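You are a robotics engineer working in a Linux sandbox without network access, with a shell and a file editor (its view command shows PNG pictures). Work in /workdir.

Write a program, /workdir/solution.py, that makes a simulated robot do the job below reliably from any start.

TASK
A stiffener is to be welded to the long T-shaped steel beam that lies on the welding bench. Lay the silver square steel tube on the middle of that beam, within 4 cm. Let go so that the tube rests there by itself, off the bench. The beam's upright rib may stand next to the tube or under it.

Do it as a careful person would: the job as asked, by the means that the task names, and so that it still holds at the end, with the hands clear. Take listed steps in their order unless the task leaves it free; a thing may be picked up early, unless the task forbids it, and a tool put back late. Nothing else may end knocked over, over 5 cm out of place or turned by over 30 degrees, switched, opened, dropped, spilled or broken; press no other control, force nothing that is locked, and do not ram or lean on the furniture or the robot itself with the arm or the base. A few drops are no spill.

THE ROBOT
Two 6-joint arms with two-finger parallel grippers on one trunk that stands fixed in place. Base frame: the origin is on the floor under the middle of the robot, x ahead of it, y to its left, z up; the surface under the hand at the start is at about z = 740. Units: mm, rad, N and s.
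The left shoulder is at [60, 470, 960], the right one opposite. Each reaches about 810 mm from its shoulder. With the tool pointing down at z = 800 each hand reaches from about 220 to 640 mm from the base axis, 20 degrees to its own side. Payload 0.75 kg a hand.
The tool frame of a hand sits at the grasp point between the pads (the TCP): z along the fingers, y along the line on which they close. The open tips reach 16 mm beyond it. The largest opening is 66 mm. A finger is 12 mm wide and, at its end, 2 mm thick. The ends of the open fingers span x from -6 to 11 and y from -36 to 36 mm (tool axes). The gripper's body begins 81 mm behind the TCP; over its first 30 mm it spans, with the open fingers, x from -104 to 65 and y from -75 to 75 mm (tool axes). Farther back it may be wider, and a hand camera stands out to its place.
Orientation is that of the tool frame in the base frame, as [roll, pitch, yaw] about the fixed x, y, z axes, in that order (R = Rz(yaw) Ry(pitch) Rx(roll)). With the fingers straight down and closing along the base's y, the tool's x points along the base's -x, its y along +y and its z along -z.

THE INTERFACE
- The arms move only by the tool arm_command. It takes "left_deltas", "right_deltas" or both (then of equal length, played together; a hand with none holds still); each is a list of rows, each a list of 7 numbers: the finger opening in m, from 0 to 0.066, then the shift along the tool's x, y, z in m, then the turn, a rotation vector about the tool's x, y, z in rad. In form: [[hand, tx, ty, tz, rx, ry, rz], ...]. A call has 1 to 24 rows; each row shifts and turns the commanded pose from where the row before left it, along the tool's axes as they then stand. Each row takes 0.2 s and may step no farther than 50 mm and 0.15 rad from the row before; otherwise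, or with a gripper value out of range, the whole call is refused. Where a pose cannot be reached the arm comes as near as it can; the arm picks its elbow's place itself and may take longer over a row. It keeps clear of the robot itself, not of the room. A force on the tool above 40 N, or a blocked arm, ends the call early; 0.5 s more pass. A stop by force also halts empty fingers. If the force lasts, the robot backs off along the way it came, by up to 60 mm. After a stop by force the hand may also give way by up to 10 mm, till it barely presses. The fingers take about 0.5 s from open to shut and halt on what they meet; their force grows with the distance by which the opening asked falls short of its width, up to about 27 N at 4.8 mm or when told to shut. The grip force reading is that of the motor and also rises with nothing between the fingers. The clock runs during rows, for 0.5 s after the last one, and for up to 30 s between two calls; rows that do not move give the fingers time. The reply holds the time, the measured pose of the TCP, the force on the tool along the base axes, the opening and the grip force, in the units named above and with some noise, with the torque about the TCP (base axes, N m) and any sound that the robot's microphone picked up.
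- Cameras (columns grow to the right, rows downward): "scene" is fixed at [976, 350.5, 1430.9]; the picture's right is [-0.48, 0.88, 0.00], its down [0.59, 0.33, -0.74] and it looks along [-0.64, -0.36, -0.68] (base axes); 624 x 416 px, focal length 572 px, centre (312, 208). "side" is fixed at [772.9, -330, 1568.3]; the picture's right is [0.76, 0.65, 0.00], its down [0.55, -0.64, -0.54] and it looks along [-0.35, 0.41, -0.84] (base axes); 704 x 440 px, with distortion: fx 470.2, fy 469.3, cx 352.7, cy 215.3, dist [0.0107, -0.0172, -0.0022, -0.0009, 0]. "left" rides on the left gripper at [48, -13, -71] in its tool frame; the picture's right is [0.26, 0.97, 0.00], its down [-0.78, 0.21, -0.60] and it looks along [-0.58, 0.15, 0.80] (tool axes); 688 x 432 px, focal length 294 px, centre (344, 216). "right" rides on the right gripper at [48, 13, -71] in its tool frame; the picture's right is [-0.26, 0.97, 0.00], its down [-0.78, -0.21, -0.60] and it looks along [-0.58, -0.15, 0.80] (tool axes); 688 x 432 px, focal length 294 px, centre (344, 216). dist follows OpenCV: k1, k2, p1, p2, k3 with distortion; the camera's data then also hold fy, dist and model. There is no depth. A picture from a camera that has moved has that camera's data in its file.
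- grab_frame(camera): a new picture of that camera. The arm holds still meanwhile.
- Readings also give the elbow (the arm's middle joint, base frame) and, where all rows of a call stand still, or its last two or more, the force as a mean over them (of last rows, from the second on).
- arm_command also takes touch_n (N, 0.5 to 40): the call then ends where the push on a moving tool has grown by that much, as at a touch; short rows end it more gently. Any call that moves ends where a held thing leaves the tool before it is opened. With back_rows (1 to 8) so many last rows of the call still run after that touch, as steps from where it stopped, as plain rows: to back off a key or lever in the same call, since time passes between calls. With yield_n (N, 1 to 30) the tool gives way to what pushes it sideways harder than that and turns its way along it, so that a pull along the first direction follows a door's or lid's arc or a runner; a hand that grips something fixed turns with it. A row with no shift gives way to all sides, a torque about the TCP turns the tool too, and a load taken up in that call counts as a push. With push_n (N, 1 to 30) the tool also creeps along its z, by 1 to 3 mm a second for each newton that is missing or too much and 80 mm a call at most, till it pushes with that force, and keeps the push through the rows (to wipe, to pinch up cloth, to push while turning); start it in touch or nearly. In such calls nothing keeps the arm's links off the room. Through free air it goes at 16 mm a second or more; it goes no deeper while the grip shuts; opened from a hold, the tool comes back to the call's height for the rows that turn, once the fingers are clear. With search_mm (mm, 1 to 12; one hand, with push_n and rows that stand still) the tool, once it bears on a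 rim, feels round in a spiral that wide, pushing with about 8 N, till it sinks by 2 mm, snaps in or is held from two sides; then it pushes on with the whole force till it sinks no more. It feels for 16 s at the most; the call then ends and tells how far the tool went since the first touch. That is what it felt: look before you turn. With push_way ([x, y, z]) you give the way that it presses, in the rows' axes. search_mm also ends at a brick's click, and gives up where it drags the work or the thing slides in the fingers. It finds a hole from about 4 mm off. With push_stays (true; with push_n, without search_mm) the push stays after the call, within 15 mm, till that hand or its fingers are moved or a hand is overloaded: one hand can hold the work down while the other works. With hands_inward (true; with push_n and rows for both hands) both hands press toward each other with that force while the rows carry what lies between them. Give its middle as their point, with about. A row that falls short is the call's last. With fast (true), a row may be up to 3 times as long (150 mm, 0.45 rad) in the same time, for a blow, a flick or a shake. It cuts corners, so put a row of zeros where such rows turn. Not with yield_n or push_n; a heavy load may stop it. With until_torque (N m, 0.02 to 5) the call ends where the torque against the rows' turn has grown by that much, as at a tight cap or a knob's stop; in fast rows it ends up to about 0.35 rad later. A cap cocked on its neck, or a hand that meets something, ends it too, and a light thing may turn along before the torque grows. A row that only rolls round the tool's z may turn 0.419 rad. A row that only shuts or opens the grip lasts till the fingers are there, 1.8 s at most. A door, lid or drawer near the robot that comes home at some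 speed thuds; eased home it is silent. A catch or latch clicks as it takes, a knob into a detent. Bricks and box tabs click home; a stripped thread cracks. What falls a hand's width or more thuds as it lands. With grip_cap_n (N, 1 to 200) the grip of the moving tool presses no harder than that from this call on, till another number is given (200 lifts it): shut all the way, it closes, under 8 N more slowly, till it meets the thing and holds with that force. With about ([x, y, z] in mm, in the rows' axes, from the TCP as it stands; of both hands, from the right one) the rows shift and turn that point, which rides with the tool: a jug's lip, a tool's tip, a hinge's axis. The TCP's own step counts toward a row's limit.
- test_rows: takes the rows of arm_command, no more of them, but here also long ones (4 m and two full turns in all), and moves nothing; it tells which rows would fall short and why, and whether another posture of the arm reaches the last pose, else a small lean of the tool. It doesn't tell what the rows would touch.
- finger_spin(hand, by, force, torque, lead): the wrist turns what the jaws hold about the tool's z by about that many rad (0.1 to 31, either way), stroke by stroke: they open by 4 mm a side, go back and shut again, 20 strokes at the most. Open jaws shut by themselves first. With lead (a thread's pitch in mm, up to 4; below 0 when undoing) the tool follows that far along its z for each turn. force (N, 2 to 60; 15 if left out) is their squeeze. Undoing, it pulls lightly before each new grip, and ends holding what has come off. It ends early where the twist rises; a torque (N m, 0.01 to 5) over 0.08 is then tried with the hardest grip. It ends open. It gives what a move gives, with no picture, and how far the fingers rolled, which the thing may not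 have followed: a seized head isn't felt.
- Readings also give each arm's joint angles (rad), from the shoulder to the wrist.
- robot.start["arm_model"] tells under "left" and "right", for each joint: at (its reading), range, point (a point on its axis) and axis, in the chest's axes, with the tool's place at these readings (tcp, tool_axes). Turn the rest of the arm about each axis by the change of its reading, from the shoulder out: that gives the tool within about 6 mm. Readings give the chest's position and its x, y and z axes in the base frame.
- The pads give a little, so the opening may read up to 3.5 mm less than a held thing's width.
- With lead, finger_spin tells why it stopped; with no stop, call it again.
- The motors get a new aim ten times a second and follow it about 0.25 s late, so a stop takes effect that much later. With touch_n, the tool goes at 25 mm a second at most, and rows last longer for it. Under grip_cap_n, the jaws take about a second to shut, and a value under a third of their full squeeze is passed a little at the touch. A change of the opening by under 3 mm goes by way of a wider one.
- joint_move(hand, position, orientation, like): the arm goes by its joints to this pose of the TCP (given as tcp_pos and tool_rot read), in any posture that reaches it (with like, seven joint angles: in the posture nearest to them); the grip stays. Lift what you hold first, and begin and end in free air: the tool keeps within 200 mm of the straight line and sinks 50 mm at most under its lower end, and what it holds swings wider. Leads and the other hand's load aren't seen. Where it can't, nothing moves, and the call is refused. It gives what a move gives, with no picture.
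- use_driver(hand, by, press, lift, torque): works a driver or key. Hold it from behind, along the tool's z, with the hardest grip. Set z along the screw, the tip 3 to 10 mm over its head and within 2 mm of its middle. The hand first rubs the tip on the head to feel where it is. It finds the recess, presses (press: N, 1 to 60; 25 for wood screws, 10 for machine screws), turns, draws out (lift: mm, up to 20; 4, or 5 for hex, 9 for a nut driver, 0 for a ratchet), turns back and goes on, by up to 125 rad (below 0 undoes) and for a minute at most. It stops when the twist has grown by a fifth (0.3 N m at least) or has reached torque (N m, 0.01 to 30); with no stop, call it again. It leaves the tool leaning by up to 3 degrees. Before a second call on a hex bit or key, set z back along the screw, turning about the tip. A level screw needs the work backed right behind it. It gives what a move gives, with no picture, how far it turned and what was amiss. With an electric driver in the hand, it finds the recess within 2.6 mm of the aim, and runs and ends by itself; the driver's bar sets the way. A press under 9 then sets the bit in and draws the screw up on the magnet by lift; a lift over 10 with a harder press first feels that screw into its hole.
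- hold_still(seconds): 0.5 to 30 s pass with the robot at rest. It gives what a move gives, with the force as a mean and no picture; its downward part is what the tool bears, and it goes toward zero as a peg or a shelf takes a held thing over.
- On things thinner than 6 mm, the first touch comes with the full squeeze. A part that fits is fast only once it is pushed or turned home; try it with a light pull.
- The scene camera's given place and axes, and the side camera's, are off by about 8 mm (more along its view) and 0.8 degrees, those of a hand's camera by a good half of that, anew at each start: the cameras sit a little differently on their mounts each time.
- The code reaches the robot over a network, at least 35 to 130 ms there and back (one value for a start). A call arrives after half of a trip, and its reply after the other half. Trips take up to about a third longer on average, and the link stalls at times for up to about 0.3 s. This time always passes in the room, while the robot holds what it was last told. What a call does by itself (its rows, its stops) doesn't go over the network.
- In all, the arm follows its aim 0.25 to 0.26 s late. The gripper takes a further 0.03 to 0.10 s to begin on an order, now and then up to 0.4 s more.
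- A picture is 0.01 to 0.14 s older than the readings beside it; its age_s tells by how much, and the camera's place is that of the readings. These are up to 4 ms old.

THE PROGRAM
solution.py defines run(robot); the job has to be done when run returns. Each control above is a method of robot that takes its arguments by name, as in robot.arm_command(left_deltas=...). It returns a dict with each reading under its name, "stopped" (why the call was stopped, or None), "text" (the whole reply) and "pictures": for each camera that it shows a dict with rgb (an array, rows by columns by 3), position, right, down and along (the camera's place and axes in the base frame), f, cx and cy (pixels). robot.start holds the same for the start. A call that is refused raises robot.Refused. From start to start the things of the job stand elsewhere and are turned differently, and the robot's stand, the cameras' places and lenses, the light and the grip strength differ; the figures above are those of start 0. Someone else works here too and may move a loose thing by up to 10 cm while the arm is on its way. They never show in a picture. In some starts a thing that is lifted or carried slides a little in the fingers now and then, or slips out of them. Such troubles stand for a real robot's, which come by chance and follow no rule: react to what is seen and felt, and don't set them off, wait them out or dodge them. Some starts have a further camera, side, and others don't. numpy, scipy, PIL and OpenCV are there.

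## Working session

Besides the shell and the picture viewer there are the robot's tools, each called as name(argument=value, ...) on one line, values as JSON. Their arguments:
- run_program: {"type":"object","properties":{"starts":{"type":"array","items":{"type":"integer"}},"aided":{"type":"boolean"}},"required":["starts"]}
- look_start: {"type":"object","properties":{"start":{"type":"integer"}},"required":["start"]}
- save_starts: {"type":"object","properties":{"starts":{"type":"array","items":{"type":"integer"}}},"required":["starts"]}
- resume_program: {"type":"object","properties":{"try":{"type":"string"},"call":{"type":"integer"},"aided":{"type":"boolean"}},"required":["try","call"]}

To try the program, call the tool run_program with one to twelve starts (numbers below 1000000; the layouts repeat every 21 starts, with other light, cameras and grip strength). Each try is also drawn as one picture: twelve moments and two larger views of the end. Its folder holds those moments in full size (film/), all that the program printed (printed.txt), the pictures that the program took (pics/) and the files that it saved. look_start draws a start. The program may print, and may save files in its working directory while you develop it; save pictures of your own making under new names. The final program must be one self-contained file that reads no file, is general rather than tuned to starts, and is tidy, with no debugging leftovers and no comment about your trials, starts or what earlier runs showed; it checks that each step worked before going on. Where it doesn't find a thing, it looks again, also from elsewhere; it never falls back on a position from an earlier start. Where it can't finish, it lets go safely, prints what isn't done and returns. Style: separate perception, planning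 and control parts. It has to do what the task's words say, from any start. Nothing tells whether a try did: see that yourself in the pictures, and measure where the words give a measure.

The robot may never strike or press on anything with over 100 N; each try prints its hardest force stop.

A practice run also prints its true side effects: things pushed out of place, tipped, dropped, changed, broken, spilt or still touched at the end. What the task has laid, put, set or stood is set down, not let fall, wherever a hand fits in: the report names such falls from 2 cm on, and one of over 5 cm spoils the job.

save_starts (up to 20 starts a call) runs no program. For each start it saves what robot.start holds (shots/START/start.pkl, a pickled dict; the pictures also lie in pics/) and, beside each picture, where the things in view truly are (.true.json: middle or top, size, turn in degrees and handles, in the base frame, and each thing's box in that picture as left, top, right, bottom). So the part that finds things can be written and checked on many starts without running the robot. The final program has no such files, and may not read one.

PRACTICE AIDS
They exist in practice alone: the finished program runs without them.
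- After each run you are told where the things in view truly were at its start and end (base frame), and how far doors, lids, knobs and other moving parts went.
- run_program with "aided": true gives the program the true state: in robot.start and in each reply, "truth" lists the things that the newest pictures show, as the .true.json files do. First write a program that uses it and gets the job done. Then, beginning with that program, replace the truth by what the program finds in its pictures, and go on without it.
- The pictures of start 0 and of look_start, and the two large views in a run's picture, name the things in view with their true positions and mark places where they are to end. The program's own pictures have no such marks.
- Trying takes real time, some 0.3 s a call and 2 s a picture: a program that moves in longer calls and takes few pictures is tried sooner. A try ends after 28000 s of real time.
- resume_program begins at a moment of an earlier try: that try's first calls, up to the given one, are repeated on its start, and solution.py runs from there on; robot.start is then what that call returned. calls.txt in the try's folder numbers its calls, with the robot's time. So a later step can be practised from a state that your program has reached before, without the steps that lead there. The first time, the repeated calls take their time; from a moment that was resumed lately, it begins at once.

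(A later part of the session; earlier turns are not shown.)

```bash
cd /workdir && sed -n 1,620p main.py
```

```text
"""Lays the square steel tube on the middle of the T-beam's flange, against the rib.

Perception fits edge models of the two parts to the pictures and estimates the errors of the cameras and of
the hands along with them. Planning turns the parts' poses into tool poses. Control moves the soft arms and
checks each step. Units are mm and rad.
"""
import contextlib
import copy

import cv2
import numpy as np
from scipy.ndimage import gaussian_filter, map_coordinates
from scipy.spatial.transform import Rotation

BENCH_Z = 740.0
TUBE_LENGTH, TUBE_SIDE, TUBE_CORNER = 220.0, 40.0, 4.0
BEAM_LENGTH, BEAM_WIDTH, BEAM_HEIGHT, PLATE = 700.0, 80.0, 46.0, 6.0
HANDS = ("left", "right")
UP = np.array([0.0, 0.0, 1.0])
DEG = np.pi / 180


# ------------------------------------------------------------------ geometry

def turn(rotvec):
    return Rotation.from_rotvec(rotvec).as_matrix()


def rotvec_of(matrix):
    return Rotation.from_matrix(matrix).as_rotvec()


def from_rpy(rpy):
    return Rotation.from_euler("xyz", rpy).as_matrix()


def unit(v):
    return v / np.maximum(np.linalg.norm(v, axis=-1, keepdims=True), 1e-9)


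class Pose:
    """A frame: origin p and axes R (columns)."""

    def __init__(self, p, R):
        self.p, self.R = np.asarray(p, float), R

    @staticmethod
    def of(six):
        return Pose(six[:3], from_rpy(six[3:]))

    def six(self):
        return np.r_[self.p, Rotation.from_matrix(self.R).as_euler("xyz")]

    def __matmul__(self, other):
        return Pose(self.p + self.R @ other.p, self.R @ other.R)

    def inverse(self):
        return Pose(-self.R.T @ self.p, self.R.T)

    def __call__(self, points):
        return points @ self.R.T + self.p

    def shifted(self, offset):
        return Pose(self.p + offset, self.R)


def level(point, way):
    """Frame at point with x along the horizontal part of way and z up."""
    x = unit(np.asarray(way, float) * [1, 1, 0])
    return Pose(point, np.column_stack([x, np.cross(UP, x), UP]))


# ------------------------------------------------------------------ perception

class Picture:
    """One camera picture, reduced to sub-pixel edge points that can be looked up by direction."""

    BINS = 16

    def __init__(self, name, data):
        self.name = name
        axes = np.column_stack([data["right"], data["down"], data["along"]])
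        self.pose = Pose(data["position"], Rotation.from_matrix(axes).as_matrix())
        self.focal = np.array([data["f"], data.get("fy", data["f"])])
        self.centre = np.array([data["cx"], data["cy"]]) - 0.5
        rgb = np.ascontiguousarray(data["rgb"])
        if data.get("dist") is not None:
            lens = np.diag([*self.focal, 1.0])
            lens[:2, 2] = self.centre
            rgb = cv2.undistort(rgb, lens, np.asarray(data["dist"], float))
        self.rgb = rgb
        self.grey = cv2.cvtColor(rgb, cv2.COLOR_RGB2GRAY)
        self.size = np.array(self.grey.shape[::-1])
        self.clear = self._clear_of_robot()
        self._index_edges(*self._find_edges())

    def _clear_of_robot(self):
        """The robot is far darker than the bench and the steel."""
        smooth = cv2.GaussianBlur(self.grey, (0, 0), 1.0)
        dark = (smooth < 0.42 * np.percentile(smooth, 80)).astype(np.uint8)
        dark = cv2.morphologyEx(dark, cv2.MORPH_OPEN, np.ones((5, 5), np.uint8))
        count, labels, stats, _ = cv2.connectedComponentsWithStats(dark)
        large = stats[:, cv2.CC_STAT_AREA] > 2500
        large[0] = False
        return cv2.dilate(large[labels].astype(np.uint8), np.ones((5, 5), np.uint8)) == 0

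    def _find_edges(self):
        rgb = self.rgb.astype(np.float32)
        layers = [rgb.mean(axis=2), 0.7 * (rgb[..., 0] - rgb[..., 2])]
        x, y = np.meshgrid(np.arange(-7, 8.0), np.arange(-7, 8.0))
        responses = []
        for angle in np.arange(self.BINS) * np.pi / self.BINS:
            across = x * np.cos(angle) + y * np.sin(angle)
            along = y * np.cos(angle) - x * np.sin(angle)
            kernel = across * np.exp(-0.5 * ((across / 0.85) ** 2 + (along / 2.8) ** 2))
            kernel /= (kernel * across).sum()
            responses.append(np.hypot(*[cv2.filter2D(layer, -1, kernel) for layer in layers]))
        responses = np.array(responses)
        bins, size = responses.argmax(axis=0), responses.max(axis=0)
        noise = max(np.median(size), 0.45)
        rows, cols = np.nonzero(size > 2.2 * noise)
        bins, peak = bins[rows, cols], size[rows, cols]
        normal = np.column_stack([np.cos(bins * np.pi / self.BINS), np.sin(bins * np.pi / self.BINS)])
        before, after = [map_coordinates(responses, [bins, rows + s * normal[:, 1], cols + s * normal[:, 0]],
                                         order=1, mode="nearest") for s in (-1, 1)]
        local = np.hypot(*[sum(gaussian_filter(layer, 0.85, order=order)[rows, cols] * normal[:, axis]
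                               for axis, order in enumerate([(0, 1), (1, 0)])) for layer in layers])
        straight = (local > 0.6 * peak) & (local < 1.5 * peak)
        ridge = (peak > before) & (peak >= after) & straight
        offset = 0.5 * (before - after) / np.minimum(before + after - 2 * peak, -1e-6)
        points = np.column_stack([cols, rows]) + normal * offset[:, None]
        return rows[ridge], cols[ridge], bins[ridge], points[ridge], (peak / (peak + 3 * noise))[ridge]

    def _index_edges(self, rows, cols, bins, points, strength):
        self.edges = rows, cols, bins, points, strength
        self.edge_points = np.vstack([points, [-1e4, -1e4]]).astype(np.float32)
        self.edge_strength = np.append(strength, 0).astype(np.float32)
        self.nearest = np.full((self.BINS, *self.grey.shape), -1, np.int32)
        for k in range(self.BINS):
            chosen = np.nonzero((bins - k + 1) % self.BINS <= 2)[0]
            if len(chosen):
                blank = np.ones(self.grey.shape, np.uint8)
                blank[rows[chosen], cols[chosen]] = 0
                _, labels = cv2.distanceTransformWithLabels(blank, cv2.DIST_L2, 5, labelType=cv2.DIST_LABEL_PIXEL)
                self.nearest[k] = chosen[labels - 1]

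    def robot_outline(self):
        """The same picture with only the edges where the dark robot borders on something lighter."""
        outline = copy.copy(self)
        blocked = (~self.clear).astype(np.uint8)
        border = (blocked > 0) & (cv2.erode(blocked, np.ones((9, 9), np.uint8)) == 0)
        keep = border[self.edges[0], self.edges[1]]
        outline._index_edges(*[values[keep] for values in self.edges])
        outline.clear = np.ones_like(self.clear)
        return outline

    def masked(self, pixels, radius):
        """The same picture with the surroundings of these pixels left out."""
        marks = np.zeros(self.grey.shape, np.uint8)
        marks[self._index(pixels)] = 1
        other = copy.copy(self)
        other.clear = self.clear & (cv2.dilate(marks, np.ones((2 * radius + 1,) * 2, np.uint8)) == 0)
        return other

    def coloured(self, pixels):
        rgb = self.rgb[self._index(pixels)].astype(float)
        return np.ptp(rgb, axis=-1) > 0.42 * rgb.max(axis=-1) + 5

    def project(self, points):
        """Pixels of points given in the camera's frame."""
        return points[..., :2] / np.maximum(points[..., 2:], 1.0) * self.focal + self.centre

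    def rays(self, pixels):
        """Lines of sight through pixels, in the camera's frame."""
        flat = (pixels - self.centre) / self.focal
        return np.concatenate([flat, np.ones_like(flat[..., :1])], axis=-1)

    def _index(self, pixels):
        index = np.clip(np.rint(pixels), 0, self.size - 1).astype(np.int32)
        return index[..., 1], index[..., 0]

    def inside(self, pixels):
        return ((pixels > 3) & (pixels < self.size - 4)).all(axis=-1)

    def shows(self, pixels):
        return self.inside(pixels) & self.clear[self._index(pixels)]

    def match(self, pixels, normals):
        """Offset along the normal to the nearest edge of like direction, its distance and its strength."""
        bins = np.rint(np.arctan2(normals[..., 1], normals[..., 0]) * self.BINS / np.pi).astype(int) % self.BINS
        index = self.nearest[(bins, *self._index(pixels))]
        delta = self.edge_points[index] - pixels
        across = delta[..., 0] * normals[..., 0] + delta[..., 1] * normals[..., 1]
        along = delta[..., 0] * normals[..., 1] - delta[..., 1] * normals[..., 0]
        return across, np.hypot(across, np.maximum(np.abs(along) - 1, 0)), self.edge_strength[index]


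class Shape:
    """A part as straight edges (for matching) and boxes (for hiding), in its own frame: x along, z up."""

    boxes = ()

    def edges(self, eye):
        """List of (start, end, weight) as seen from eye."""
        raise NotImplementedError

    def hides(self, points, eye):
        hidden = np.zeros(len(points), bool)
        way = eye - points
        way = np.where(np.abs(way) < 1e-6, 1e-6, way)
        for low, high in self.boxes:
            a, b = (np.asarray(low) - points) / way, (np.asarray(high) - points) / way
            enter, leave = np.minimum(a, b).max(axis=1), np.maximum(a, b).min(axis=1)
            hidden |= (enter < leave) & (leave > 0) & (enter < 1)
        return hidden

    def outline(self, eye, spacing):
        """Visible points on the edges, with their directions, weights and edge numbers."""
        parts = []
        for number, (start, end, weight) in enumerate(self.edges(eye)):
            start, way = np.asarray(start, float), np.subtract(end, start)
            count = max(2, int(np.linalg.norm(way) / spacing))
            share = (np.arange(count)[:, None] + 0.5) / count
            parts.append(np.hstack([start + share * way, np.tile([*unit(way), weight, number], (count, 1))]))
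        table = np.vstack(parts)
        table = table[~self.hides(table[:, :3], eye)]
        return table[:, :3], table[:, 3:6], table[:, 6], table[:, 7].astype(int)


class Tube(Shape):
    name = "tube"
    length, width, rest_z = TUBE_LENGTH, TUBE_SIDE, BENCH_Z + TUBE_SIDE / 2
    boxes = [(-half, half) for half in np.array([TUBE_LENGTH, TUBE_SIDE, TUBE_SIDE]) / 2
             - [[0.3, 0.5, TUBE_CORNER], [0.3, TUBE_CORNER, 0.5]]]

    def edges(self, eye):
        x, h = TUBE_LENGTH / 2, TUBE_SIDE / 2
        flat = h - TUBE_CORNER
        edges = []
        for sy, sz in ((1, 1), (1, -1), (-1, 1), (-1, -1)):
            corner, outward = np.array([sy, sz]) * flat, unit(np.array([sy, sz], float))
            faces_seen = int(eye[1] * sy > h) + int(eye[2] * sz > h)
            if faces_seen == 1:
                sight = unit(corner - eye[1:])
                rim = np.array([sight[1], -sight[0]])
                outward = rim * np.sign(rim @ outward)
            if faces_seen:
                y, z = corner + TUBE_CORNER * outward
                edges.append(((-x, y, z), (x, y, z), 1.0 if faces_seen == 1 else 0.6))
        for end in (-x, x):
            for s in (-h, h):
                edges.append(((end, -flat, s), (end, flat, s), 2.0))
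                edges.append(((end, s, -flat), (end, s, flat), 2.0))
        return edges


class Beam(Shape):
    name = "beam"
    length, width, rest_z = BEAM_LENGTH, BEAM_WIDTH, BENCH_Z
    boxes = [((-BEAM_LENGTH / 2 + 0.2, -w / 2 + 0.2, 0.2), (BEAM_LENGTH / 2 - 0.2, w / 2 - 0.2, h - 0.2))
             for w, h in ((BEAM_WIDTH, PLATE), (PLATE, BEAM_HEIGHT))]

    def edges(self, eye):
        x, w, r = BEAM_LENGTH / 2, BEAM_WIDTH / 2, PLATE / 2
        section = [(-w, 0), (-w, PLATE), (-r, PLATE), (-r, BEAM_HEIGHT),
                   (r, BEAM_HEIGHT), (r, PLATE), (w, PLATE), (w, 0)]
        edges = [((-x, y, z), (x, y, z), 1.0) for y, z in section if z > 0 or eye[1] * np.sign(y) > 2 * w]
        for end in (-x, x):
            for i in (1, 2, 4, 5):
                edges.append(((end, *section[i]), (end, *section[i + 1]), 2.0))
        return edges


TUBE, BEAM = Tube(), Beam()


def sample_outline(picture, camera, shape, pose, blockers=(), pixel_step=6.0):
    """Outline points of a part that the picture shows, evenly spread in pixels."""
    points, ways, weights, numbers = shape.outline(pose.inverse()(camera.p), 1.0)
    to_camera = camera.inverse() @ pose
    pixels = picture.project(to_camera(points))
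    tangents = picture.project(to_camera(points + ways)) - pixels
    keep = (to_camera(points)[:, 2] > 15) & picture.shows(pixels)
    for other, other_pose in blockers:
        back = other_pose.inverse()
        keep &= ~other.hides(back(pose(points)), back(camera.p))
    travelled = np.cumsum(np.linalg.norm(tangents, axis=1) * weights * keep) // pixel_step
    keep &= np.diff(travelled, prepend=0) > 0
    return points[keep], unit(tangents[keep] @ [[0, 1], [-1, 0]]), numbers[keep]


def closeness(distance, strength, width):
    return strength * np.exp(-0.5 * (distance / width) ** 2)


class EdgeFit:
    """Best explanation of a picture's edges by a model with a Gaussian prior on its state.

    model(state) gives (locate, normals, edge numbers, pixels per mm); locate(state) gives pixels.
    """

    UNMATCHED = 0.3
    EVIDENCE = 0.35

    def __init__(self, picture, model, mean, cov, tries=3000):
        self.picture, self.model, self.prior = picture, model, mean
        self.random = np.random.default_rng(0)
        values, vectors = np.linalg.eigh(cov)
        self.root = (vectors * np.sqrt(np.maximum(values, 0)))[:, values > 1e-12]
        size = self.root.shape[1]
        self._linearise(np.zeros(size))
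        guesses = self.random.normal(size=(tries, size)) * self.random.uniform(0.3, 1.4, (tries, 1))
        spread = np.median(np.linalg.norm(self.normal_jacobian, axis=1)) if len(self.pixels) else 1.0
        width = float(np.clip(spread / 4, 2.0, 7.0))
        guesses = guesses[np.argsort(-self._merit(guesses, width))[:tries // 25]]
        guesses = self._settle(guesses, np.geomspace(1.5 * width, 1.5, 7))
        best = max((self._polish(z) for z in self._distinct(guesses, 3)), key=lambda pair: pair[0])[1]
        self.merit, best = self._polish(best)
        self._linearise(best)
        self.mean = self.prior + self.root @ best
        self.cov = self.root @ np.linalg.inv(self._system(best[None], 1.5)[0][0]) @ self.root.T
        self.surprise = float(best @ best)
        _, distance, strength = picture.match(self.pixels, self.normals)
        self.support = closeness(distance, strength, self.tolerance)

    def _linearise(self, z):
        state = self.prior + self.root @ z
        locate, self.normals, self.numbers, scale = self.model(state)
        self.origin, self.pixels = z, locate(state)
        self.jacobian = np.stack([(locate(state + 1e-3 * way) - self.pixels) / 1e-3 for way in self.root.T], axis=-1)
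        self.normal_jacobian = np.einsum("ni,nid->nd", self.normals, self.jacobian)
        _, edge, count = np.unique(self.numbers, return_inverse=True, return_counts=True)
        self.tolerance = np.hypot(1.0, 0.5 * scale)
        self.information = 1 / (np.hypot(0.5, 0.4 * scale) ** 2 * np.maximum(count[edge] / 2, 2))

    def _pixels(self, zs):
        moved = (zs - self.origin) @ self.jacobian.reshape(-1, len(self.origin)).T
        return (self.pixels + moved.reshape(len(zs), -1, 2)).astype(np.float32)

    def _merit(self, zs, width=0.0):
        pixels = self._pixels(zs)
        _, distance, strength = self.picture.match(pixels, self.normals)
        gain = closeness(distance, strength, np.maximum(width, self.tolerance)) - self.UNMATCHED
        return self.EVIDENCE * (gain * self.picture.shows(pixels)).sum(axis=1) - 0.5 * (zs ** 2).sum(axis=1)

    def _system(self, zs, width):
        pixels = self._pixels(zs)
        across, distance, strength = self.picture.match(pixels, self.normals)
        weight = closeness(distance, strength, np.maximum(width, 1.3 * self.tolerance))
        weight = weight * self.picture.shows(pixels) * self.information
        weighted = self.normal_jacobian.T * weight[:, None, :]
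        return weighted @ self.normal_jacobian + np.eye(zs.shape[1]), (weighted @ across[..., None])[..., 0] - zs

    def _settle(self, zs, widths):
        for width in widths:
            matrix, gradient = self._system(zs, width)
            zs = zs + np.linalg.solve(matrix, gradient[..., None])[..., 0]
        return zs[np.argsort(-self._merit(zs))]

    def _distinct(self, zs, count):
        chosen = []
        for z in zs:
            if len(chosen) < count and all(np.abs(self.normal_jacobian @ (z - c)).max(initial=0) > 5 for c in chosen):
                chosen.append(z)
        return chosen

    def _polish(self, z):
        """Shakes a solution by a few pixels, so that it can leave a neighbouring parallel edge."""
        self._linearise(z)
        stiffness = self.normal_jacobian.T @ self.normal_jacobian / max(len(self.pixels), 1) / 2.0 ** 2
        shake = np.linalg.cholesky(np.linalg.inv(stiffness + np.eye(len(z))))
        zs = z + (self.random.normal(size=(50, len(z))) * np.linspace(0, 1.3, 50)[:, None]) @ shake.T
        z = self._settle(zs, (3.0, 2.5, 2.0, 1.5, 1.5, 1.5))[0]
        return float(self._merit(z[None])[0]), z


FINGER_OUTLINES = np.array([[(14.4, -8.3, -10), (8, 0, 16), (-2.4, 0, 16), (-5.3, 0, -10)],
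                            [(14.2, 8.2, -10), (8, 0, 16), (-2.4, 0, 16), (-7.6, 0, -10)]])


def calibrate_mount(picture, mount, opening):
    """Corrects a hand camera's pose in the tool frame by the outline of the two fingers."""
    corners = FINGER_OUTLINES + np.array([[[0, -opening / 2, 0]], [[0, opening / 2, 0]]])
    corners = corners * [1, -np.sign(mount.p[1]), 1]
    starts, ways = corners[:, :3].reshape(-1, 3), np.diff(corners, axis=1).reshape(-1, 3)
    shares = np.linspace(0.12, 0.88, 14)[:, None]
    points = (starts[:, None] + shares * ways[:, None]).reshape(-1, 3)
    numbers = np.repeat(np.arange(len(starts)), len(shares))
    silhouette = picture.robot_outline()

    def corrected(state):
        return Pose(mount.p + state[:3], mount.R @ turn(state[3:]))

    def locate(state, where=points):
        return picture.project(corrected(state).inverse()(where))

    def model(state):
        tangents = locate(state, points + unit(ways)[numbers]) - locate(state)
        return locate, unit(tangents @ [[0, 1], [-1, 0]]), numbers, np.zeros(len(points))

    fit = EdgeFit(silhouette, model, np.zeros(6), np.diag([4.0] * 3 + [0.4 * DEG] * 3) ** 2)
    return (corrected(fit.mean), fit.support.mean())


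def propose(picture, camera, shape, count):
    """Poses on the bench at which a part would explain long straight edges of the picture, best first."""
    found = cv2.createLineSegmentDetector(cv2.LSD_REFINE_STD, 0.8, 0.6, 1.0).detect(picture.grey)[0]
    segments = np.zeros((0, 2, 2)) if found is None else found.reshape(-1, 2, 2).astype(float)
    lengths = np.linalg.norm(segments[:, 1] - segments[:, 0], axis=1)
    eye, back = camera.p, camera.inverse()
    anchors = ([(y, z) for y in (-19, 19) for z in (-19, 19)] if shape is TUBE
               else [(-40, PLATE), (40, PLATE), (0, BEAM_HEIGHT)])
    scored, used = [], 0
    for segment in segments[np.argsort(-lengths)][:int((lengths > 14).sum())]:
        rays = picture.rays(segment) @ camera.R.T
        if used >= 120 or rays[:, 2].max() > -0.1:
            continue
        for number, (y, z) in enumerate(anchors):
            ends = eye + rays * ((shape.rest_z + z - eye[2]) / rays[:, 2:])
            span, middle = np.linalg.norm(ends[1] - ends[0]), ends.mean(axis=0)
            if not (0.12 * shape.length < span < 1.15 * shape.length and in_work_area(middle, shape.length / 2)):
                break
            used += number == 0
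            way = unit(ends[1] - ends[0])
            axes = np.column_stack([way, np.cross(UP, way), UP])
            pose = Pose(middle - axes @ [0, y, z], axes)
            slack = max(shape.length - span, 0) / 2 + 10
            shifts = np.arange(-slack, slack, 4.0)[:, None] * way
            points, ways, weights, _ = shape.outline(pose.inverse()(eye), shape.length / 24)
            placed = pose(points) + shifts[:, None]
            pixels = picture.project(back(placed))
            tangents = picture.project(back(placed + ways @ axes.T)) - pixels
            _, distance, strength = picture.match(pixels, unit(tangents @ [[0, 1], [-1, 0]]))
            gain = (closeness(distance, strength, 1.8) - EdgeFit.UNMATCHED) * picture.shows(pixels)
            scores = gain @ weights / weights.sum() - 0.6 * picture.coloured(pixels).mean(axis=1)
            best = pose.shifted(shifts[scores.argmax()])
            if in_work_area(best.p):
                scored.append((scores.max(), best))
    chosen = []
    for score, pose in sorted(scored, key=lambda pair: -pair[0]):
        if len(chosen) < count and not any(same_place(pose, other, 15, 5 * DEG) for _, other in chosen):
            chosen.append((score, pose))
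    return chosen


def in_work_area(point, margin=0.0):
    return 150 - margin < point[0] < 800 + margin and abs(point[1]) < 600 + margin


def same_place(a, b, distance, angle):
    return np.linalg.norm((a.p - b.p)[:2]) < distance and abs(a.R[:, 0] @ b.R[:, 0]) > np.cos(angle)


STILL, MOVED, LOST = "still", "moved", "lost"


class Scene:
    """Joint Gaussian estimate of the parts' poses and of each camera's error.

    Every block has six numbers, a shift and a turn. A hand's block is the error of its tool pose; a held
    tube's block is its pose in the tool frame.
    """

    BLOCKS = ("tube", "beam", "scene", "side", "left", "right")
    CHANGE_MARGIN = 2.5

    def __init__(self, start):
        self.state, self.cov = np.zeros(6 * len(self.BLOCKS)), np.zeros((6 * len(self.BLOCKS),) * 2)
        self.known, self.rejected, self.holder = set(), [], None
        self.given_mount, self.mount, self.last_read = {}, {}, {}
        for name in ("scene", "side"):
            self.loosen(name, 7.0, 0.7 * DEG)
        for hand in HANDS:
            self.loosen(hand, 4.0, 3.5 * DEG)
            self.last_read[hand] = Pose(start[hand + "_tcp_pos"], from_rpy(start[hand + "_tool_rot"]))

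    def block(self, name):
        first = 6 * self.BLOCKS.index(name)
        return slice(first, first + 6)

    def loosen(self, name, shift, angle):
        block = self.block(name)
        self.cov[block, block] += np.diag(np.r_[np.ones(3) * shift, np.ones(3) * angle] ** 2)

    def assume(self, shape, pose, shift, angle):
        block = self.block(shape.name)
        self.state[block] = pose.six()
        self.cov[block, :] = self.cov[:, block] = 0
        self.loosen(shape.name, shift, angle)
        self.known.add(shape)

    def assume_on_bench(self, shape, pose, shift=20.0, angle=3 * DEG):
        self.assume(shape, pose, np.array([shift, shift, 0]), np.array([0, 0, angle]))

    def calibrate(self, picture, read, opening):
        hand = picture.name
        self.given_mount[hand] = read.inverse() @ picture.pose
        mount, support = calibrate_mount(picture, self.given_mount[hand], opening)
        self.mount[hand] = mount if support > 0.55 else self.given_mount[hand]
        return support > 0.55

    def true_tool(self, hand, read, state=None):
        error = (self.state if state is None else state)[self.block(hand)]
        return Pose(read.p + error[:3], read.R @ turn(error[3:]))

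    def reading_for(self, hand, true):
        error = self.state[self.block(hand)]
        return Pose(true.p - error[:3], true.R @ turn(-error[3:]))

    def note_move(self, hand, read):
        """The error of the tool pose drifts as the arm's posture changes."""
        step = self.last_read[hand].inverse() @ read
        travel, swing = np.linalg.norm(step.p), np.linalg.norm(rotvec_of(step.R))
        self.loosen(hand, 0.4 + 0.012 * travel, (0.2 + 0.004 * travel) * DEG + 0.03 * swing)
        self.last_read[hand] = read

    def camera(self, picture, state=None):
        if picture.name in HANDS:
            read = picture.pose @ self.given_mount[picture.name].inverse()
            return self.true_tool(picture.name, read, state) @ self.mount[picture.name]
        error = (self.state if state is None else state)[self.block(picture.name)]
        return Pose(picture.pose.p + error[:3], picture.pose.R @ turn(error[3:]))

    def pose(self, shape, state=None):
        pose = Pose.of((self.state if state is None else state)[self.block(shape.name)])
        if shape is TUBE and self.holder:
            return self.true_tool(self.holder, self.last_read[self.holder], state) @ pose
        return pose

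    def grip(self):
        return Pose.of(self.state[self.block("tube")])

    def take(self, hand):
        """The pads centre the tube and turn it parallel to themselves."""
        held = self.true_tool(hand, self.last_read[hand]).inverse() @ self.pose(TUBE)
        along = held.R[:, 0] * np.sign(held.R[0, 0])
        aligned = Pose.of(np.r_[held.p * [1, 0, 1], np.pi, -np.arcsin(along[2]), 0])
        self.assume(TUBE, aligned, np.array([3.0, 1.0, 2.0]), np.array([1.5, 2.0, 0.8]) * DEG)
        self.loosen(hand, 1.5, 1.0 * DEG)
        self.holder = hand

    def release(self, dropped=False):
        pose, hand, self.holder = self.pose(TUBE), self.holder, None
        self.loosen(hand, 1.5, 1.0 * DEG)
        if dropped:
            self.assume(TUBE, level([*pose.p[:2], TUBE.rest_z + PLATE / 2], pose.R[:, 0]),
                        np.array([15.0, 15.0, 3.0]), np.array([7.0, 1.5, 7.0]) * DEG)
        else:
            self.assume(TUBE, pose, 2.5, np.array([3.0, 1.5, 1.5]) * DEG)
        if BEAM in self.known:
            self.disturb(BEAM)

    def disturb(self, shape):
        """The part has been touched and may have shifted a little."""
        shift, angle = ([3.0, 3.0, 1.0], [2.0, 0.5, 1.5]) if shape is TUBE else ([1.5, 1.5, 0], [0, 0, 0.2])
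        self.loosen(shape.name, np.array(shift), np.array(angle) * DEG)

    def nudge(self, shape, offset):
        self.state[self.block(shape.name)][:3] += offset
        self.disturb(BEAM)

    def reject(self, shape):
        self.rejected.append((shape, self.pose(shape)))
        self.known.discard(shape)

    def _fit(self, picture, shapes, extra_cov=0.0):
        """Fits the parts to a picture without changing the estimate. Returns the fit and the parts it saw."""
        def model(state):
            camera, poses = self.camera(picture, state), {s: self.pose(s, state) for s in self.known}
            samples = [sample_outline(picture, camera, s, poses[s], [p for p in poses.items() if p[0] is not s])
                       for s in shapes]

            def in_camera(other):
                back = self.camera(picture, other).inverse()
                return np.vstack([(back @ self.pose(s, other))(sample[0]) for s, sample in zip(shapes, samples)])

            numbers = np.concatenate([sample[2] + 100 * i for i, sample in enumerate(samples)])
            return (lambda other: picture.project(in_camera(other)), np.vstack([sample[1] for sample in samples]),
                    numbers, picture.focal[0] / in_camera(state)[:, 2])

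        fit = EdgeFit(picture, model, self.state, self.cov + extra_cov)
        supports = [fit.support[fit.numbers // 100 == i] for i in range(len(shapes))]
        return fit, {s for s, support in zip(shapes, supports) if len(support) >= 25 and support.mean() >= 0.5}

    def _moved_cov(self, shape):
        """Spread of a part that someone has shifted or that has slid in the fingers."""
        if shape is TUBE and self.holder:
            axes, shift, angle = np.eye(3), [15.0, 0.5, 7.0], [1.0, 8.0, 1.0]
        else:
            axes, shift, angle = self.pose(shape).R, [45.0, 8.0, 0.0], [0.0, 0.0, 700.0 / shape.length]
        cov, first = np.zeros_like(self.cov), self.block(shape.name).start
        cov[first:first + 3, first:first + 3] = axes @ np.diag(shift) ** 2 @ axes.T
        cov[first + 3:first + 6, first + 3:first + 6] = np.diag(np.array(angle) * DEG) ** 2
        return cov

    def track(self, picture, shapes, may_be_hidden=False):
        """Updates the estimate from a new picture; tells whether the parts are STILL, MOVED or LOST."""
        self._prepare(picture)
        if self.holder:
            self.loosen("tube", np.array([0.5, 0, 0.7]), np.array([0, 0.6, 0]) * DEG)
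        fit, seen = self._fit(picture, shapes)
        result, bar = STILL, fit.merit + self.CHANGE_MARGIN
        for shape in shapes:
            other, other_seen = self._fit(picture, shapes, self._moved_cov(shape))
            ends = np.array([[-1, 0, 0], [1, 0, 0]]) * shape.length / 2
            change = np.abs(self.pose(shape, other.mean)(ends) - self.pose(shape, fit.mean)(ends)).max()
            if other.merit > bar and shape in other_seen:
                fit, seen, bar, result = other, other_seen, other.merit, MOVED if change > 5.0 else result
        if seen == set(shapes):
            self.state, self.cov = fit.mean, fit.cov
            return result
        if may_be_hidden:
            return STILL
        self.known -= set(shapes) - seen
        return LOST

    def _prepare(self, picture):
        if picture.name in HANDS:
            self.note_move(picture.name, picture.pose @ self.given_mount[picture.name].inverse())
```

```bash
cd /workdir && sed -n 620,1161p main.py
```

```text
    def find_missing(self, pictures):
        """Searches the pictures for the parts that are not known. Returns whether both are known then."""
        for shape in (BEAM, TUBE):
            for pose in [] if shape in self.known else self.candidates(shape, pictures)[:4]:
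                self.assume_on_bench(shape, pose)
                if any([self._confirm(picture, shape) for picture in pictures]):
                    break
                self.known.discard(shape)
            if shape not in self.known:
                return False
        return True

    def _confirm(self, picture, shape):
        self._prepare(picture)
        fit, seen = self._fit(picture, (shape,))
        if seen:
            self.state, self.cov = fit.mean, fit.cov
        return bool(seen)

    def candidates(self, shape, pictures):
        """Places on the bench where the part may lie, those first that several pictures agree on."""
        found = []
        for picture in pictures:
            camera = self.camera(picture)
            if shape is TUBE and BEAM in self.known:
                beam = self.pose(BEAM)
                points = BEAM.outline(beam.inverse()(camera.p), 1.0)[0]
                picture = picture.masked(picture.project(camera.inverse()(beam(points))), 2)
            found.append(propose(picture, camera, shape, 3))
        ranked = []
        for score, pose in (pair for pairs in found for pair in pairs):
            total = sum(max([s for s, other in pairs if same_place(pose, other, 35, 8 * DEG)], default=0)
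                        for pairs in found)
            if score > 0.12:
                ranked.append((total + 0.1 * score, pose))
        chosen, rejected = [], [pose for other, pose in self.rejected if other is shape]
        for _, pose in sorted(ranked, key=lambda pair: -pair[0]):
            if not any(same_place(pose, other, 35, 8 * DEG) for other in chosen + rejected):
                chosen.append(pose)
        return chosen


# ------------------------------------------------------------------ planning

GRIP_DEPTH = 3.0          # TCP below the tube's top face
HOVER = 36.0              # TCP above that while lining up
CARRY_CLEARANCE = 13.0    # tube above the flange while it is carried
BESIDE = 85.0             # tube's middle from the rib's middle: before it moves over the flange,
SET_DOWN = 32.0           # when it is set down with a finger between it and the rib,
SEATED = (TUBE_SIDE + PLATE) / 2  # and when it lies against the rib
ALONG_TOLERANCE = 14.0
FULL_OPENING = 66.0
LEANS = np.array([10, 14, 18, 23, 28, 34]) * DEG


class Layout:
    """The tube's place relative to the beam, as seen from one shoulder.

    The beam's axis points to that shoulder's side, and outward is from the rib to the tube.
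    """

    def __init__(self, tube, beam, shoulder):
        self.centre = beam.p
        self.axis = beam.R[:, 0] * np.copysign(1, beam.R[:, 0] @ (shoulder - beam.p))
        across = np.cross(UP, self.axis)
        self.outward = across * np.copysign(1, across @ (tube.p - beam.p))
        self.tube = level(tube.p, tube.R[:, 0] * np.copysign(1, tube.R[:, 0] @ self.axis))
        self.along = float(self.axis @ (tube.p - beam.p))
        self.out = float(self.outward @ (tube.p - beam.p))
        self.skew = float(np.arctan2(across @ self.tube.R[:, 0], self.axis @ self.tube.R[:, 0]))
        self.gap = self.out - SEATED

    def place(self, out, lift=0.0, along=0.0, skew=0.0):
        """Pose of a tube that is lift above the flange."""
        point = self.centre + self.outward * out + self.axis * along + UP * (PLATE + TUBE_SIDE / 2 + lift)
        return level(point, turn(UP * skew) @ self.axis)

    def can_be_seated(self):
        return abs(self.along) < ALONG_TOLERANCE and self.gap < 13.0 and abs(self.skew) < 8 * DEG

    def is_done(self):
        return abs(self.along) < ALONG_TOLERANCE + 3 and self.gap < 4.0 and abs(self.skew) < 4 * DEG

    def pick_opening(self):
        """As wide as the room between the tube and the rib allows."""
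        return float(np.clip(TUBE_SIDE + self.gap - 2.0, TUBE_SIDE + 5.0, FULL_OPENING))

    def carry_path(self):
        """Tube poses from here to beside the beam's middle that keep its corners off the rib."""
        path = []
        for share in (0.25, 0.5, 0.75, 1.0):
            skew = self.skew * (1 - share)
            span = (TUBE_LENGTH * abs(np.sin(skew)) + TUBE_SIDE * np.cos(skew)) / 2
            out = max(self.out + share * (BESIDE - self.out), span + 30.0)
            path.append(self.place(out, CARRY_CLEARANCE, self.along * (1 - share), skew))
        return path


def tool_at(tube, lean, height=0.0, back=0.0):
    """Tool pose that closes across a level tube frame; the wrist leans along the tube's x, to spare reach."""
    point = tube.p + UP * (TUBE_SIDE / 2 - GRIP_DEPTH + height) + tube.R[:, 0] * back
    return Pose(point, tube.R @ turn([0, lean, 0]) @ np.diag([1.0, -1.0, -1.0]))


def overview_of(tube, lean):
    """Tool pose from which the hand camera sees the whole tube and the beam."""
    return tool_at(tube, lean, height=190.0, back=140.0)


def parking_path(model, pose):
    """Up, then back to the arm's own side."""
    raised = Pose([*pose.p[:2], max(pose.p[2], BENCH_Z + 220.0)], pose.R)
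    return raised, Pose([300.0, np.copysign(330.0, model.shoulder[1]), BENCH_Z + 340.0], model.tool.R)


def search_poses(model):
    """Tool poses from which a hand camera sweeps its side of the bench."""
    side = np.sign(model.shoulder[1])
    spots = [level([x, side * y, TUBE.rest_z], [0, side, 0]) for x, y in ((330, 200), (480, 200), (480, 0), (330, 0))]
    return [pose for pose in (overview_of(spot, LEANS[0]) for spot in spots) if model.reaches(pose)]


def choose_hand(models, tube, beam, preferred):
    """The hand and the least lean with which the elbow stays bent, both at the tube and at the beam."""
    for least_bend in (0.7, 0.35):
        options = []
        for hand, model in models.items():
            layout = Layout(tube, beam, model.shoulder)
            for rank, lean in enumerate(LEANS):
                poses = [tool_at(frame, lean, height) for frame in (layout.tube, layout.place(SEATED))
                         for height in (0.0, HOVER)]
                if all(model.reaches(pose, least_bend) for pose in poses):
                    options.append((rank - 2 * (hand == preferred), np.linalg.norm(tube.p - model.shoulder), hand, lean))
                    break
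        if options:
            return min(options)[2:]
    return None


class ArmModel:
    """Kinematics of one arm in the base frame."""

    ELBOW = 2

    def __init__(self, start, hand):
        model = start["arm_model"][hand]
        chest = Pose(start["chest position"], Rotation.from_matrix(np.transpose(start["chest axes"])).as_matrix())
        self.joints = [i for i, axis in enumerate(model["axis"]) if any(axis)]
        self.home = np.array(model["at"])[self.joints]
        self.limits = np.array(model["range"])[self.joints]
        self.axes = unit(np.array(model["axis"])[self.joints]) @ chest.R.T
        self.pivots = chest(np.array(model["point"])[self.joints])
        self.tool = chest @ Pose(model["tcp"], Rotation.from_matrix(np.transpose(model["tool_axes"])).as_matrix())
        self.shoulder = self.pivots[1]

    def forward(self, angles):
        """Tool pose and Jacobian."""
        link, axes, pivots = Pose(np.zeros(3), np.eye(3)), [], []
        for axis, pivot, rotation in zip(self.axes, self.pivots, turn(self.axes * (angles - self.home)[:, None])):
            axes.append(link.R @ axis)
            pivots.append(link(pivot))
            link = link @ Pose(pivot - rotation @ pivot, rotation)
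        tool = link @ self.tool
        return tool, np.hstack([np.cross(axes, tool.p - np.array(pivots)), axes]).T

    def inverse(self, pose, angles):
        """Joint angles for a pose, starting from the given ones; None if there are none near them."""
        for _ in range(40):
            tool, jacobian = self.forward(angles)
            error = np.r_[pose.p - tool.p, rotvec_of(pose.R @ tool.R.T)]
            step = np.linalg.lstsq(jacobian, error, rcond=None)[0]
            if np.abs(step).max() < 1e-6:
                return angles if np.abs(error).max() < 1e-2 else None
            angles = angles + step * min(1.0, 0.25 / np.abs(step).max())
            angles[self.ELBOW] = max(angles[self.ELBOW], 0.1)
        return None

    def reaches(self, pose, least_bend=0.35):
        angles = self.inverse(pose, self.home)
        return (angles is not None and angles[self.ELBOW] > least_bend
                and (angles > self.limits[:, 0] + 0.05).all() and (angles < self.limits[:, 1] - 0.05).all())


# ------------------------------------------------------------------ control

class Setback(Exception):
    """A step did not work; the job goes on from a fresh look."""


class Arm:
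    """Moves one arm along straight lines, in the frame of its own readings.

    Each joint trails its command by a load-dependent sag plus friction against its motion. The rows lead by
    both, and the sag is measured anew after each free move.
    """

    FRICTION = np.array([2.0, 24.0, 9.0, 1.0, 6.0, 1.5]) * 1e-3
    MAX_ROWS, MAX_SHIFT, MAX_TURN = 24, 48.0, 0.14

    def __init__(self, robot, hand):
        self.robot, self.hand, self.model = robot, hand, ArmModel(robot.start, hand)
        self._read(robot.start)
        self.command, self.sag, self.asked_opening = self.angles.copy(), np.zeros(6), FULL_OPENING

    def _read(self, reply):
        self.pose = Pose(reply[self.hand + "_tcp_pos"], from_rpy(reply[self.hand + "_tool_rot"]))
        self.opening, self.stopped = reply[self.hand + "_gripper_width"], reply.get("stopped")
        rough = np.array(reply[self.hand + "_joint angles"])[self.model.joints]
        exact = self.model.inverse(self.pose, rough)
        self.angles = rough if exact is None else exact

    def _send(self, steps):
        rows = [[self.asked_opening / 1000, *map(float, step)] for step in steps]
        for first in range(0, len(rows), self.MAX_ROWS):
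            self._read(self.robot.arm_command(**{self.hand + "_deltas": rows[first:first + self.MAX_ROWS]}))
            if self.stopped:
                self.command = self.angles + (0 if "measured" in self.stopped else self.sag)
                return

    def _joint_path(self, path, pace):
        angles, here = [self.angles], self.pose
        for there in path:
            swing = rotvec_of(here.R.T @ there.R)
            count = int(np.ceil(max(np.linalg.norm(there.p - here.p) / pace, np.linalg.norm(swing) / 0.1, 1)))
            for share in np.arange(1, count + 1) / count:
                pose = Pose(here.p + share * (there.p - here.p), here.R @ turn(share * swing))
                angles.append(self.model.inverse(pose, angles[-1]))
                if angles[-1] is None:
                    raise Setback(f"the {self.hand} arm cannot reach {np.round(pose.p)}")
            here = there
        return angles

    def _steps(self, first, last):
        """Rows that take the commanded pose from one set of joint angles to another."""
        whole = self.model.forward(first)[0].inverse() @ self.model.forward(last)[0]
        count = int(max(np.linalg.norm(whole.p) / self.MAX_SHIFT, np.linalg.norm(rotvec_of(whole.R)) / self.MAX_TURN)) + 1
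        poses = [self.model.forward(angles)[0] for angles in np.linspace(first, last, count + 1)]
        moves = [a.inverse() @ b for a, b in zip(poses, poses[1:])]
        return [np.r_[move.p / 1000, rotvec_of(move.R)] for move in moves]

    def move(self, *path, pace=30.0, free=True):
        """Goes through the poses at pace mm a row; free says that nothing is touched at the end."""
        angles, steps, direction = self._joint_path(path, pace), [], np.zeros(6)
        for before, after in zip(angles, angles[1:]):
            moving = np.abs(after - before) > 7e-4
            direction = np.where(moving, np.sign(after - before), direction)
            command = np.where(moving, after + self.sag + self.FRICTION * direction, self.command + after - before)
            steps += self._steps(self.command, command)
            self.command = command
        self._send(steps)
        if free and not self.stopped:
            moved = (self.angles - angles[0]) * direction > 3e-3
            sag = np.clip(self.command - self.angles - self.FRICTION * direction, -0.09, 0.09)
            self.sag = np.where(moved, sag, self.sag)
        return self.pose.p - path[-1].p

    def set_opening(self, opening):
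        self.asked_opening = opening
        self._send([np.zeros(6)])
        return self.opening


class Job:
    """The sequence: look, pick, carry low, set down on the flange, draw against the rib, check."""

    ATTEMPTS = 9

    def __init__(self, robot):
        self.robot, self.scene = robot, Scene(robot.start)
        self.arms = {hand: Arm(robot, hand) for hand in HANDS}
        self.fixed_cameras = [name for name in robot.start["pictures"] if name not in HANDS]
        self.arm, self.lean, self.parked = None, LEANS[0], set()

    # looking

    def picture(self, name):
        return Picture(name, self.robot.grab_frame(camera=name)["pictures"][name])

    def hand_picture(self):
        return self.picture(self.arm.hand)

    def fixed_pictures(self):
        return [self.picture(name) for name in self.fixed_cameras]

    def layout(self):
        return Layout(self.scene.pose(TUBE), self.scene.pose(BEAM), self.arm.model.shoulder)

    def search(self, pictures):
        """Finds the parts that are not known, with the arms out of the way and from above if need be."""
        if self.scene.find_missing(pictures):
            return
        for arm in self.arms.values():
            self.park(arm)
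        fixed = self.fixed_pictures()
        if self.scene.find_missing(fixed):
            return
        for hand, arm in self.arms.items():
            for viewpoint in search_poses(arm.model):
                self.parked.discard(hand)
                arm.move(viewpoint)
                if self.scene.find_missing([self.picture(hand)] + fixed):
                    return
            self.park(arm)
        raise Setback("not found: " + ", ".join(s.name for s in (TUBE, BEAM) if s not in self.scene.known))

    def survey(self, pictures=None):
        """Ends with the working hand high over the tube, and both parts borne out by its camera."""
        for _ in range(4):
            if len(self.scene.known) < 2:
                self.search(pictures or self.fixed_pictures())
            self.take_position()
            picture = self.hand_picture()
            if self.scene.track(picture, (TUBE, BEAM)) == STILL:
                return
            pictures = [picture] + self.fixed_pictures() if len(self.scene.known) < 2 else None
        raise Setback("the hand camera does not bear out the tube and the beam")

    def expect_still(self, picture):
        if self.scene.track(picture, (TUBE, BEAM)) != STILL:
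            raise Setback("the tube or the beam is not where it was")

    # moving

    def park(self, arm):
        if arm.hand not in self.parked:
            arm.move(*parking_path(arm.model, arm.pose))
            self.parked.add(arm.hand)

    def take_position(self):
        models = {hand: arm.model for hand, arm in self.arms.items()}
        choice = choose_hand(models, self.scene.pose(TUBE), self.scene.pose(BEAM), self.arm and self.arm.hand)
        if choice is None:
            self.scene.reject(TUBE)
            raise Setback("no hand reaches both the tube and the beam's middle")
        hand, self.lean = choice
        for arm in self.arms.values():
            if arm.hand != hand:
                self.park(arm)
        self.arm = self.arms[hand]
        self.parked.discard(hand)
        self.go(overview_of(self.layout().tube, self.lean), within=(15.0, 20.0))

    def tool(self):
        return self.scene.true_tool(self.arm.hand, self.arm.pose)

    def move(self, *path, **options):
        """One move through true tool poses. Returns by how much the hand missed the last."""
        miss = self.arm.move(*[self.scene.reading_for(self.arm.hand, pose) for pose in path], **options)
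        self.scene.note_move(self.arm.hand, self.arm.pose)
        if self.scene.holder and not self.holds_tube():
            raise Setback("the tube has slipped out of the fingers")
        return miss

    def go(self, *path, within=(2.5, 4.0), pace=30.0):
        """A move in free air, repeated till the hand is within these mm (across, up) of the last pose."""
        for _ in range(3):
            miss = self.move(*path, pace=pace)
            if np.linalg.norm(miss[:2]) < within[0] and abs(miss[2]) < within[1]:
                return
            path = path[-1:]
        if np.linalg.norm(miss) > 2 * max(within) + 2:
            raise Setback(f"the hand stays {np.linalg.norm(miss):.0f} mm off its aim")

    def holds_tube(self):
        return TUBE_SIDE - 5 < self.arm.opening < TUBE_SIDE + 4

    def holding(self, tube):
        """The tool pose that brings the held tube to this pose."""
        return tube @ self.scene.grip().inverse()

    def line_up(self, aim, across):
        """Hovers at aim() and corrects by the hand camera till the fingers are in line."""
        for attempt in range(4):
            self.go(aim(), within=(4.0, 6.0) if attempt == 0 else (across, 6.0))
            self.expect_still(self.hand_picture())
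            miss = aim().inverse()(self.tool().p)
            if abs(miss[1]) < across and np.linalg.norm(miss) < 9.0:
                return

    # steps

    def pick(self):
        opening = self.layout().pick_opening()
        if abs(self.arm.opening - opening) > 1.5:
            self.arm.set_opening(opening)
        room = (opening - TUBE_SIDE) / 2
        self.line_up(lambda: tool_at(self.layout().tube, self.lean, HOVER), max(1.5, room / 3))
        for _ in range(3):
            self.move(tool_at(self.layout().tube, self.lean), pace=8.0)
            self.expect_still(self.hand_picture())
            miss = self.layout().tube.inverse()(self.tool().p) - [0, 0, TUBE_SIDE / 2 - GRIP_DEPTH]
            if abs(miss[0]) < 5.0 and abs(miss[1]) < max(3.0, room / 2) and abs(miss[2]) < 3.0:
                break
            if miss[2] > 10.0:
                raise Setback("the fingers did not get down beside the tube")
        self.arm.set_opening(0.0)
        if not self.holds_tube():
            self.arm.set_opening(opening)
            self.scene.disturb(TUBE)
            raise Setback("the fingers did not close on the tube")
        self.scene.take(self.arm.hand)

    def check_load(self, also_from_afar=False):
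        """Looks at the held tube and the beam. Returns whether both are as they were."""
        picture = self.hand_picture()
        states = [self.scene.track(picture, (TUBE, BEAM))]
        if TUBE not in self.scene.known:
            raise Setback("the tube does not show in the fingers")
        if also_from_afar or BEAM not in self.scene.known:
            fixed = self.fixed_pictures()
            if BEAM in self.scene.known:
                states += [self.scene.track(other, (BEAM,), may_be_hidden=True) for other in fixed]
            elif not self.scene.find_missing(fixed + [picture]):
                raise Setback("the beam is not to be found")
        seat = self.scene.grip().inverse()
        if TUBE_SIDE / 2 - seat.p[2] < GRIP_DEPTH - 11.0 or abs(seat.p[0]) > 30.0:
            raise Setback("the tube is poorly held")
        return all(state == STILL for state in states)

    def carry(self):
        """Brings the tube low over the bench to just above its place on the flange."""
        layout = self.layout()
        lifted = layout.place(layout.out, CARRY_CLEARANCE, layout.along, layout.skew)
        self.go(self.holding(lifted), within=(8.0, 5.0), pace=8.0)
        self.check_load()
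        for _ in range(4):
            self.go(*map(self.holding, self.layout().carry_path()), within=(6.0, 4.0), pace=15.0)
            if self.check_load(also_from_afar=True) and self.move_over_flange():
                return
        raise Setback("the tube does not line up with the beam")

    def move_over_flange(self):
        for _ in range(4):
            self.go(self.holding(self.layout().place(SET_DOWN, CARRY_CLEARANCE)), pace=10.0)
            still, layout = self.check_load(), self.layout()
            if abs(layout.out - SET_DOWN) < 2.5 and abs(layout.along) < 6.0 and abs(layout.skew) < 1.5 * DEG and still:
                return True
            if abs(layout.along) > 25.0 or layout.out > BESIDE:
                break
        return False

    def lower_onto(self, resting):
        """Lowers the held tube till what is under it stops the hand. Returns whether it did."""
        for press in (7.0, 12.0, 18.0):
            miss = self.move(self.holding(resting.shifted(-UP * press)), pace=4.0, free=False)
            if miss[2] > 0.5 * press:
                return True
        return False

    def open_and_rise(self, sideways=0.0):
        """Opens no wider than fits between the tube and the rib, and draws the fingers straight up."""
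        self.arm.set_opening(TUBE_SIDE + 5.0)
        self.scene.release()
        self.move(self.tool().shifted(UP * HOVER + sideways), pace=8.0)

    def set_down(self):
        layout = self.layout()
        if not self.lower_onto(layout.place(SET_DOWN)):
            raise Setback("the flange does not take the tube")
        self.open_and_rise(sideways=-layout.outward)

    def seat(self):
        """Takes the tube and the rib between the fingers, which draws the tube against the rib."""
        def astride(height):
            layout = self.layout()
            return tool_at(layout.place(SEATED - PLATE / 2 + layout.gap / 2 + 0.7, along=layout.along), self.lean, height)

        if self.arm.opening < FULL_OPENING - 2:
            self.arm.set_opening(FULL_OPENING)
        self.line_up(lambda: astride(HOVER - 6.0), 1.8)
        if not self.layout().can_be_seated():
            raise Setback("the tube is not in place on the flange")
        miss = self.move(astride(4.0), pace=5.0, free=False)
        self.scene.disturb(TUBE)
        if miss[2] > 8.0:
            raise Setback("the fingers did not get down astride the tube and the rib")
        gap = self.layout().gap
        width = self.arm.set_opening(0.0)
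        self.arm.set_opening(FULL_OPENING)
        if abs(width - 2 * SEATED) > 2.5:
            raise Setback(f"the fingers closed to {width:.0f} mm, which is not the tube and the rib")
        self.scene.nudge(TUBE, -self.layout().outward * gap)
        self.move(self.tool().shifted(UP * 2 * HOVER), pace=12.0)

    def let_go(self):
        """Sets down whatever is held right where it is, and raises the hand."""
        if self.arm is None:
            return
        if self.scene.holder:
            if self.holds_tube():
                tube = self.scene.pose(TUBE)
                with contextlib.suppress(Setback):
                    self.lower_onto(level([*tube.p[:2], TUBE.rest_z], tube.R[:, 0]))
            if self.holds_tube():
                self.open_and_rise()
            else:
                self.scene.release(dropped=True)
        rise = BENCH_Z + 150.0 - self.arm.pose.p[2]
        if rise > 0:
            here = self.tool()
            self.move(here.shifted(UP * min(rise, HOVER)), here.shifted(UP * rise + here.R[:, 0] * [0.4, 0.4, 0] * rise),
                      pace=15.0)
        if self.arm.opening < FULL_OPENING - 2:
            self.arm.set_opening(FULL_OPENING)

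    def work(self):
        """Returns None when the job is done, else what is amiss."""
        pictures = [Picture(name, data) for name, data in self.robot.start["pictures"].items()]
        for picture in pictures:
            if picture.name in HANDS:
                self.scene.calibrate(picture, self.arms[picture.name].pose, self.arms[picture.name].opening)
        amiss = "the tube is not against the rib at the beam's middle"
        for attempt in range(self.ATTEMPTS + 1):
            try:
                self.survey(pictures if attempt == 0 else None)
                if self.layout().is_done():
                    return None
                if attempt == self.ATTEMPTS:
                    break
                if not self.layout().can_be_seated():
                    self.pick()
                    self.carry()
                    self.set_down()
                self.seat()
            except (Setback, self.robot.Refused) as setback:
                amiss = str(setback)
                print("Setback:", amiss)
                with contextlib.suppress(Setback, self.robot.Refused):
                    self.let_go()
        return amiss


def run(robot):
    job = Job(robot)
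    amiss = job.work()
    if amiss:
        print("Not done: the tube is not known to rest on the beam's middle;", amiss)
    else:
        layout = job.layout()
        print(f"Done: the tube rests on the flange, {layout.out:.0f} mm beside the rib's middle "
              f"and {abs(layout.along):.0f} mm along from the beam's middle.")
```

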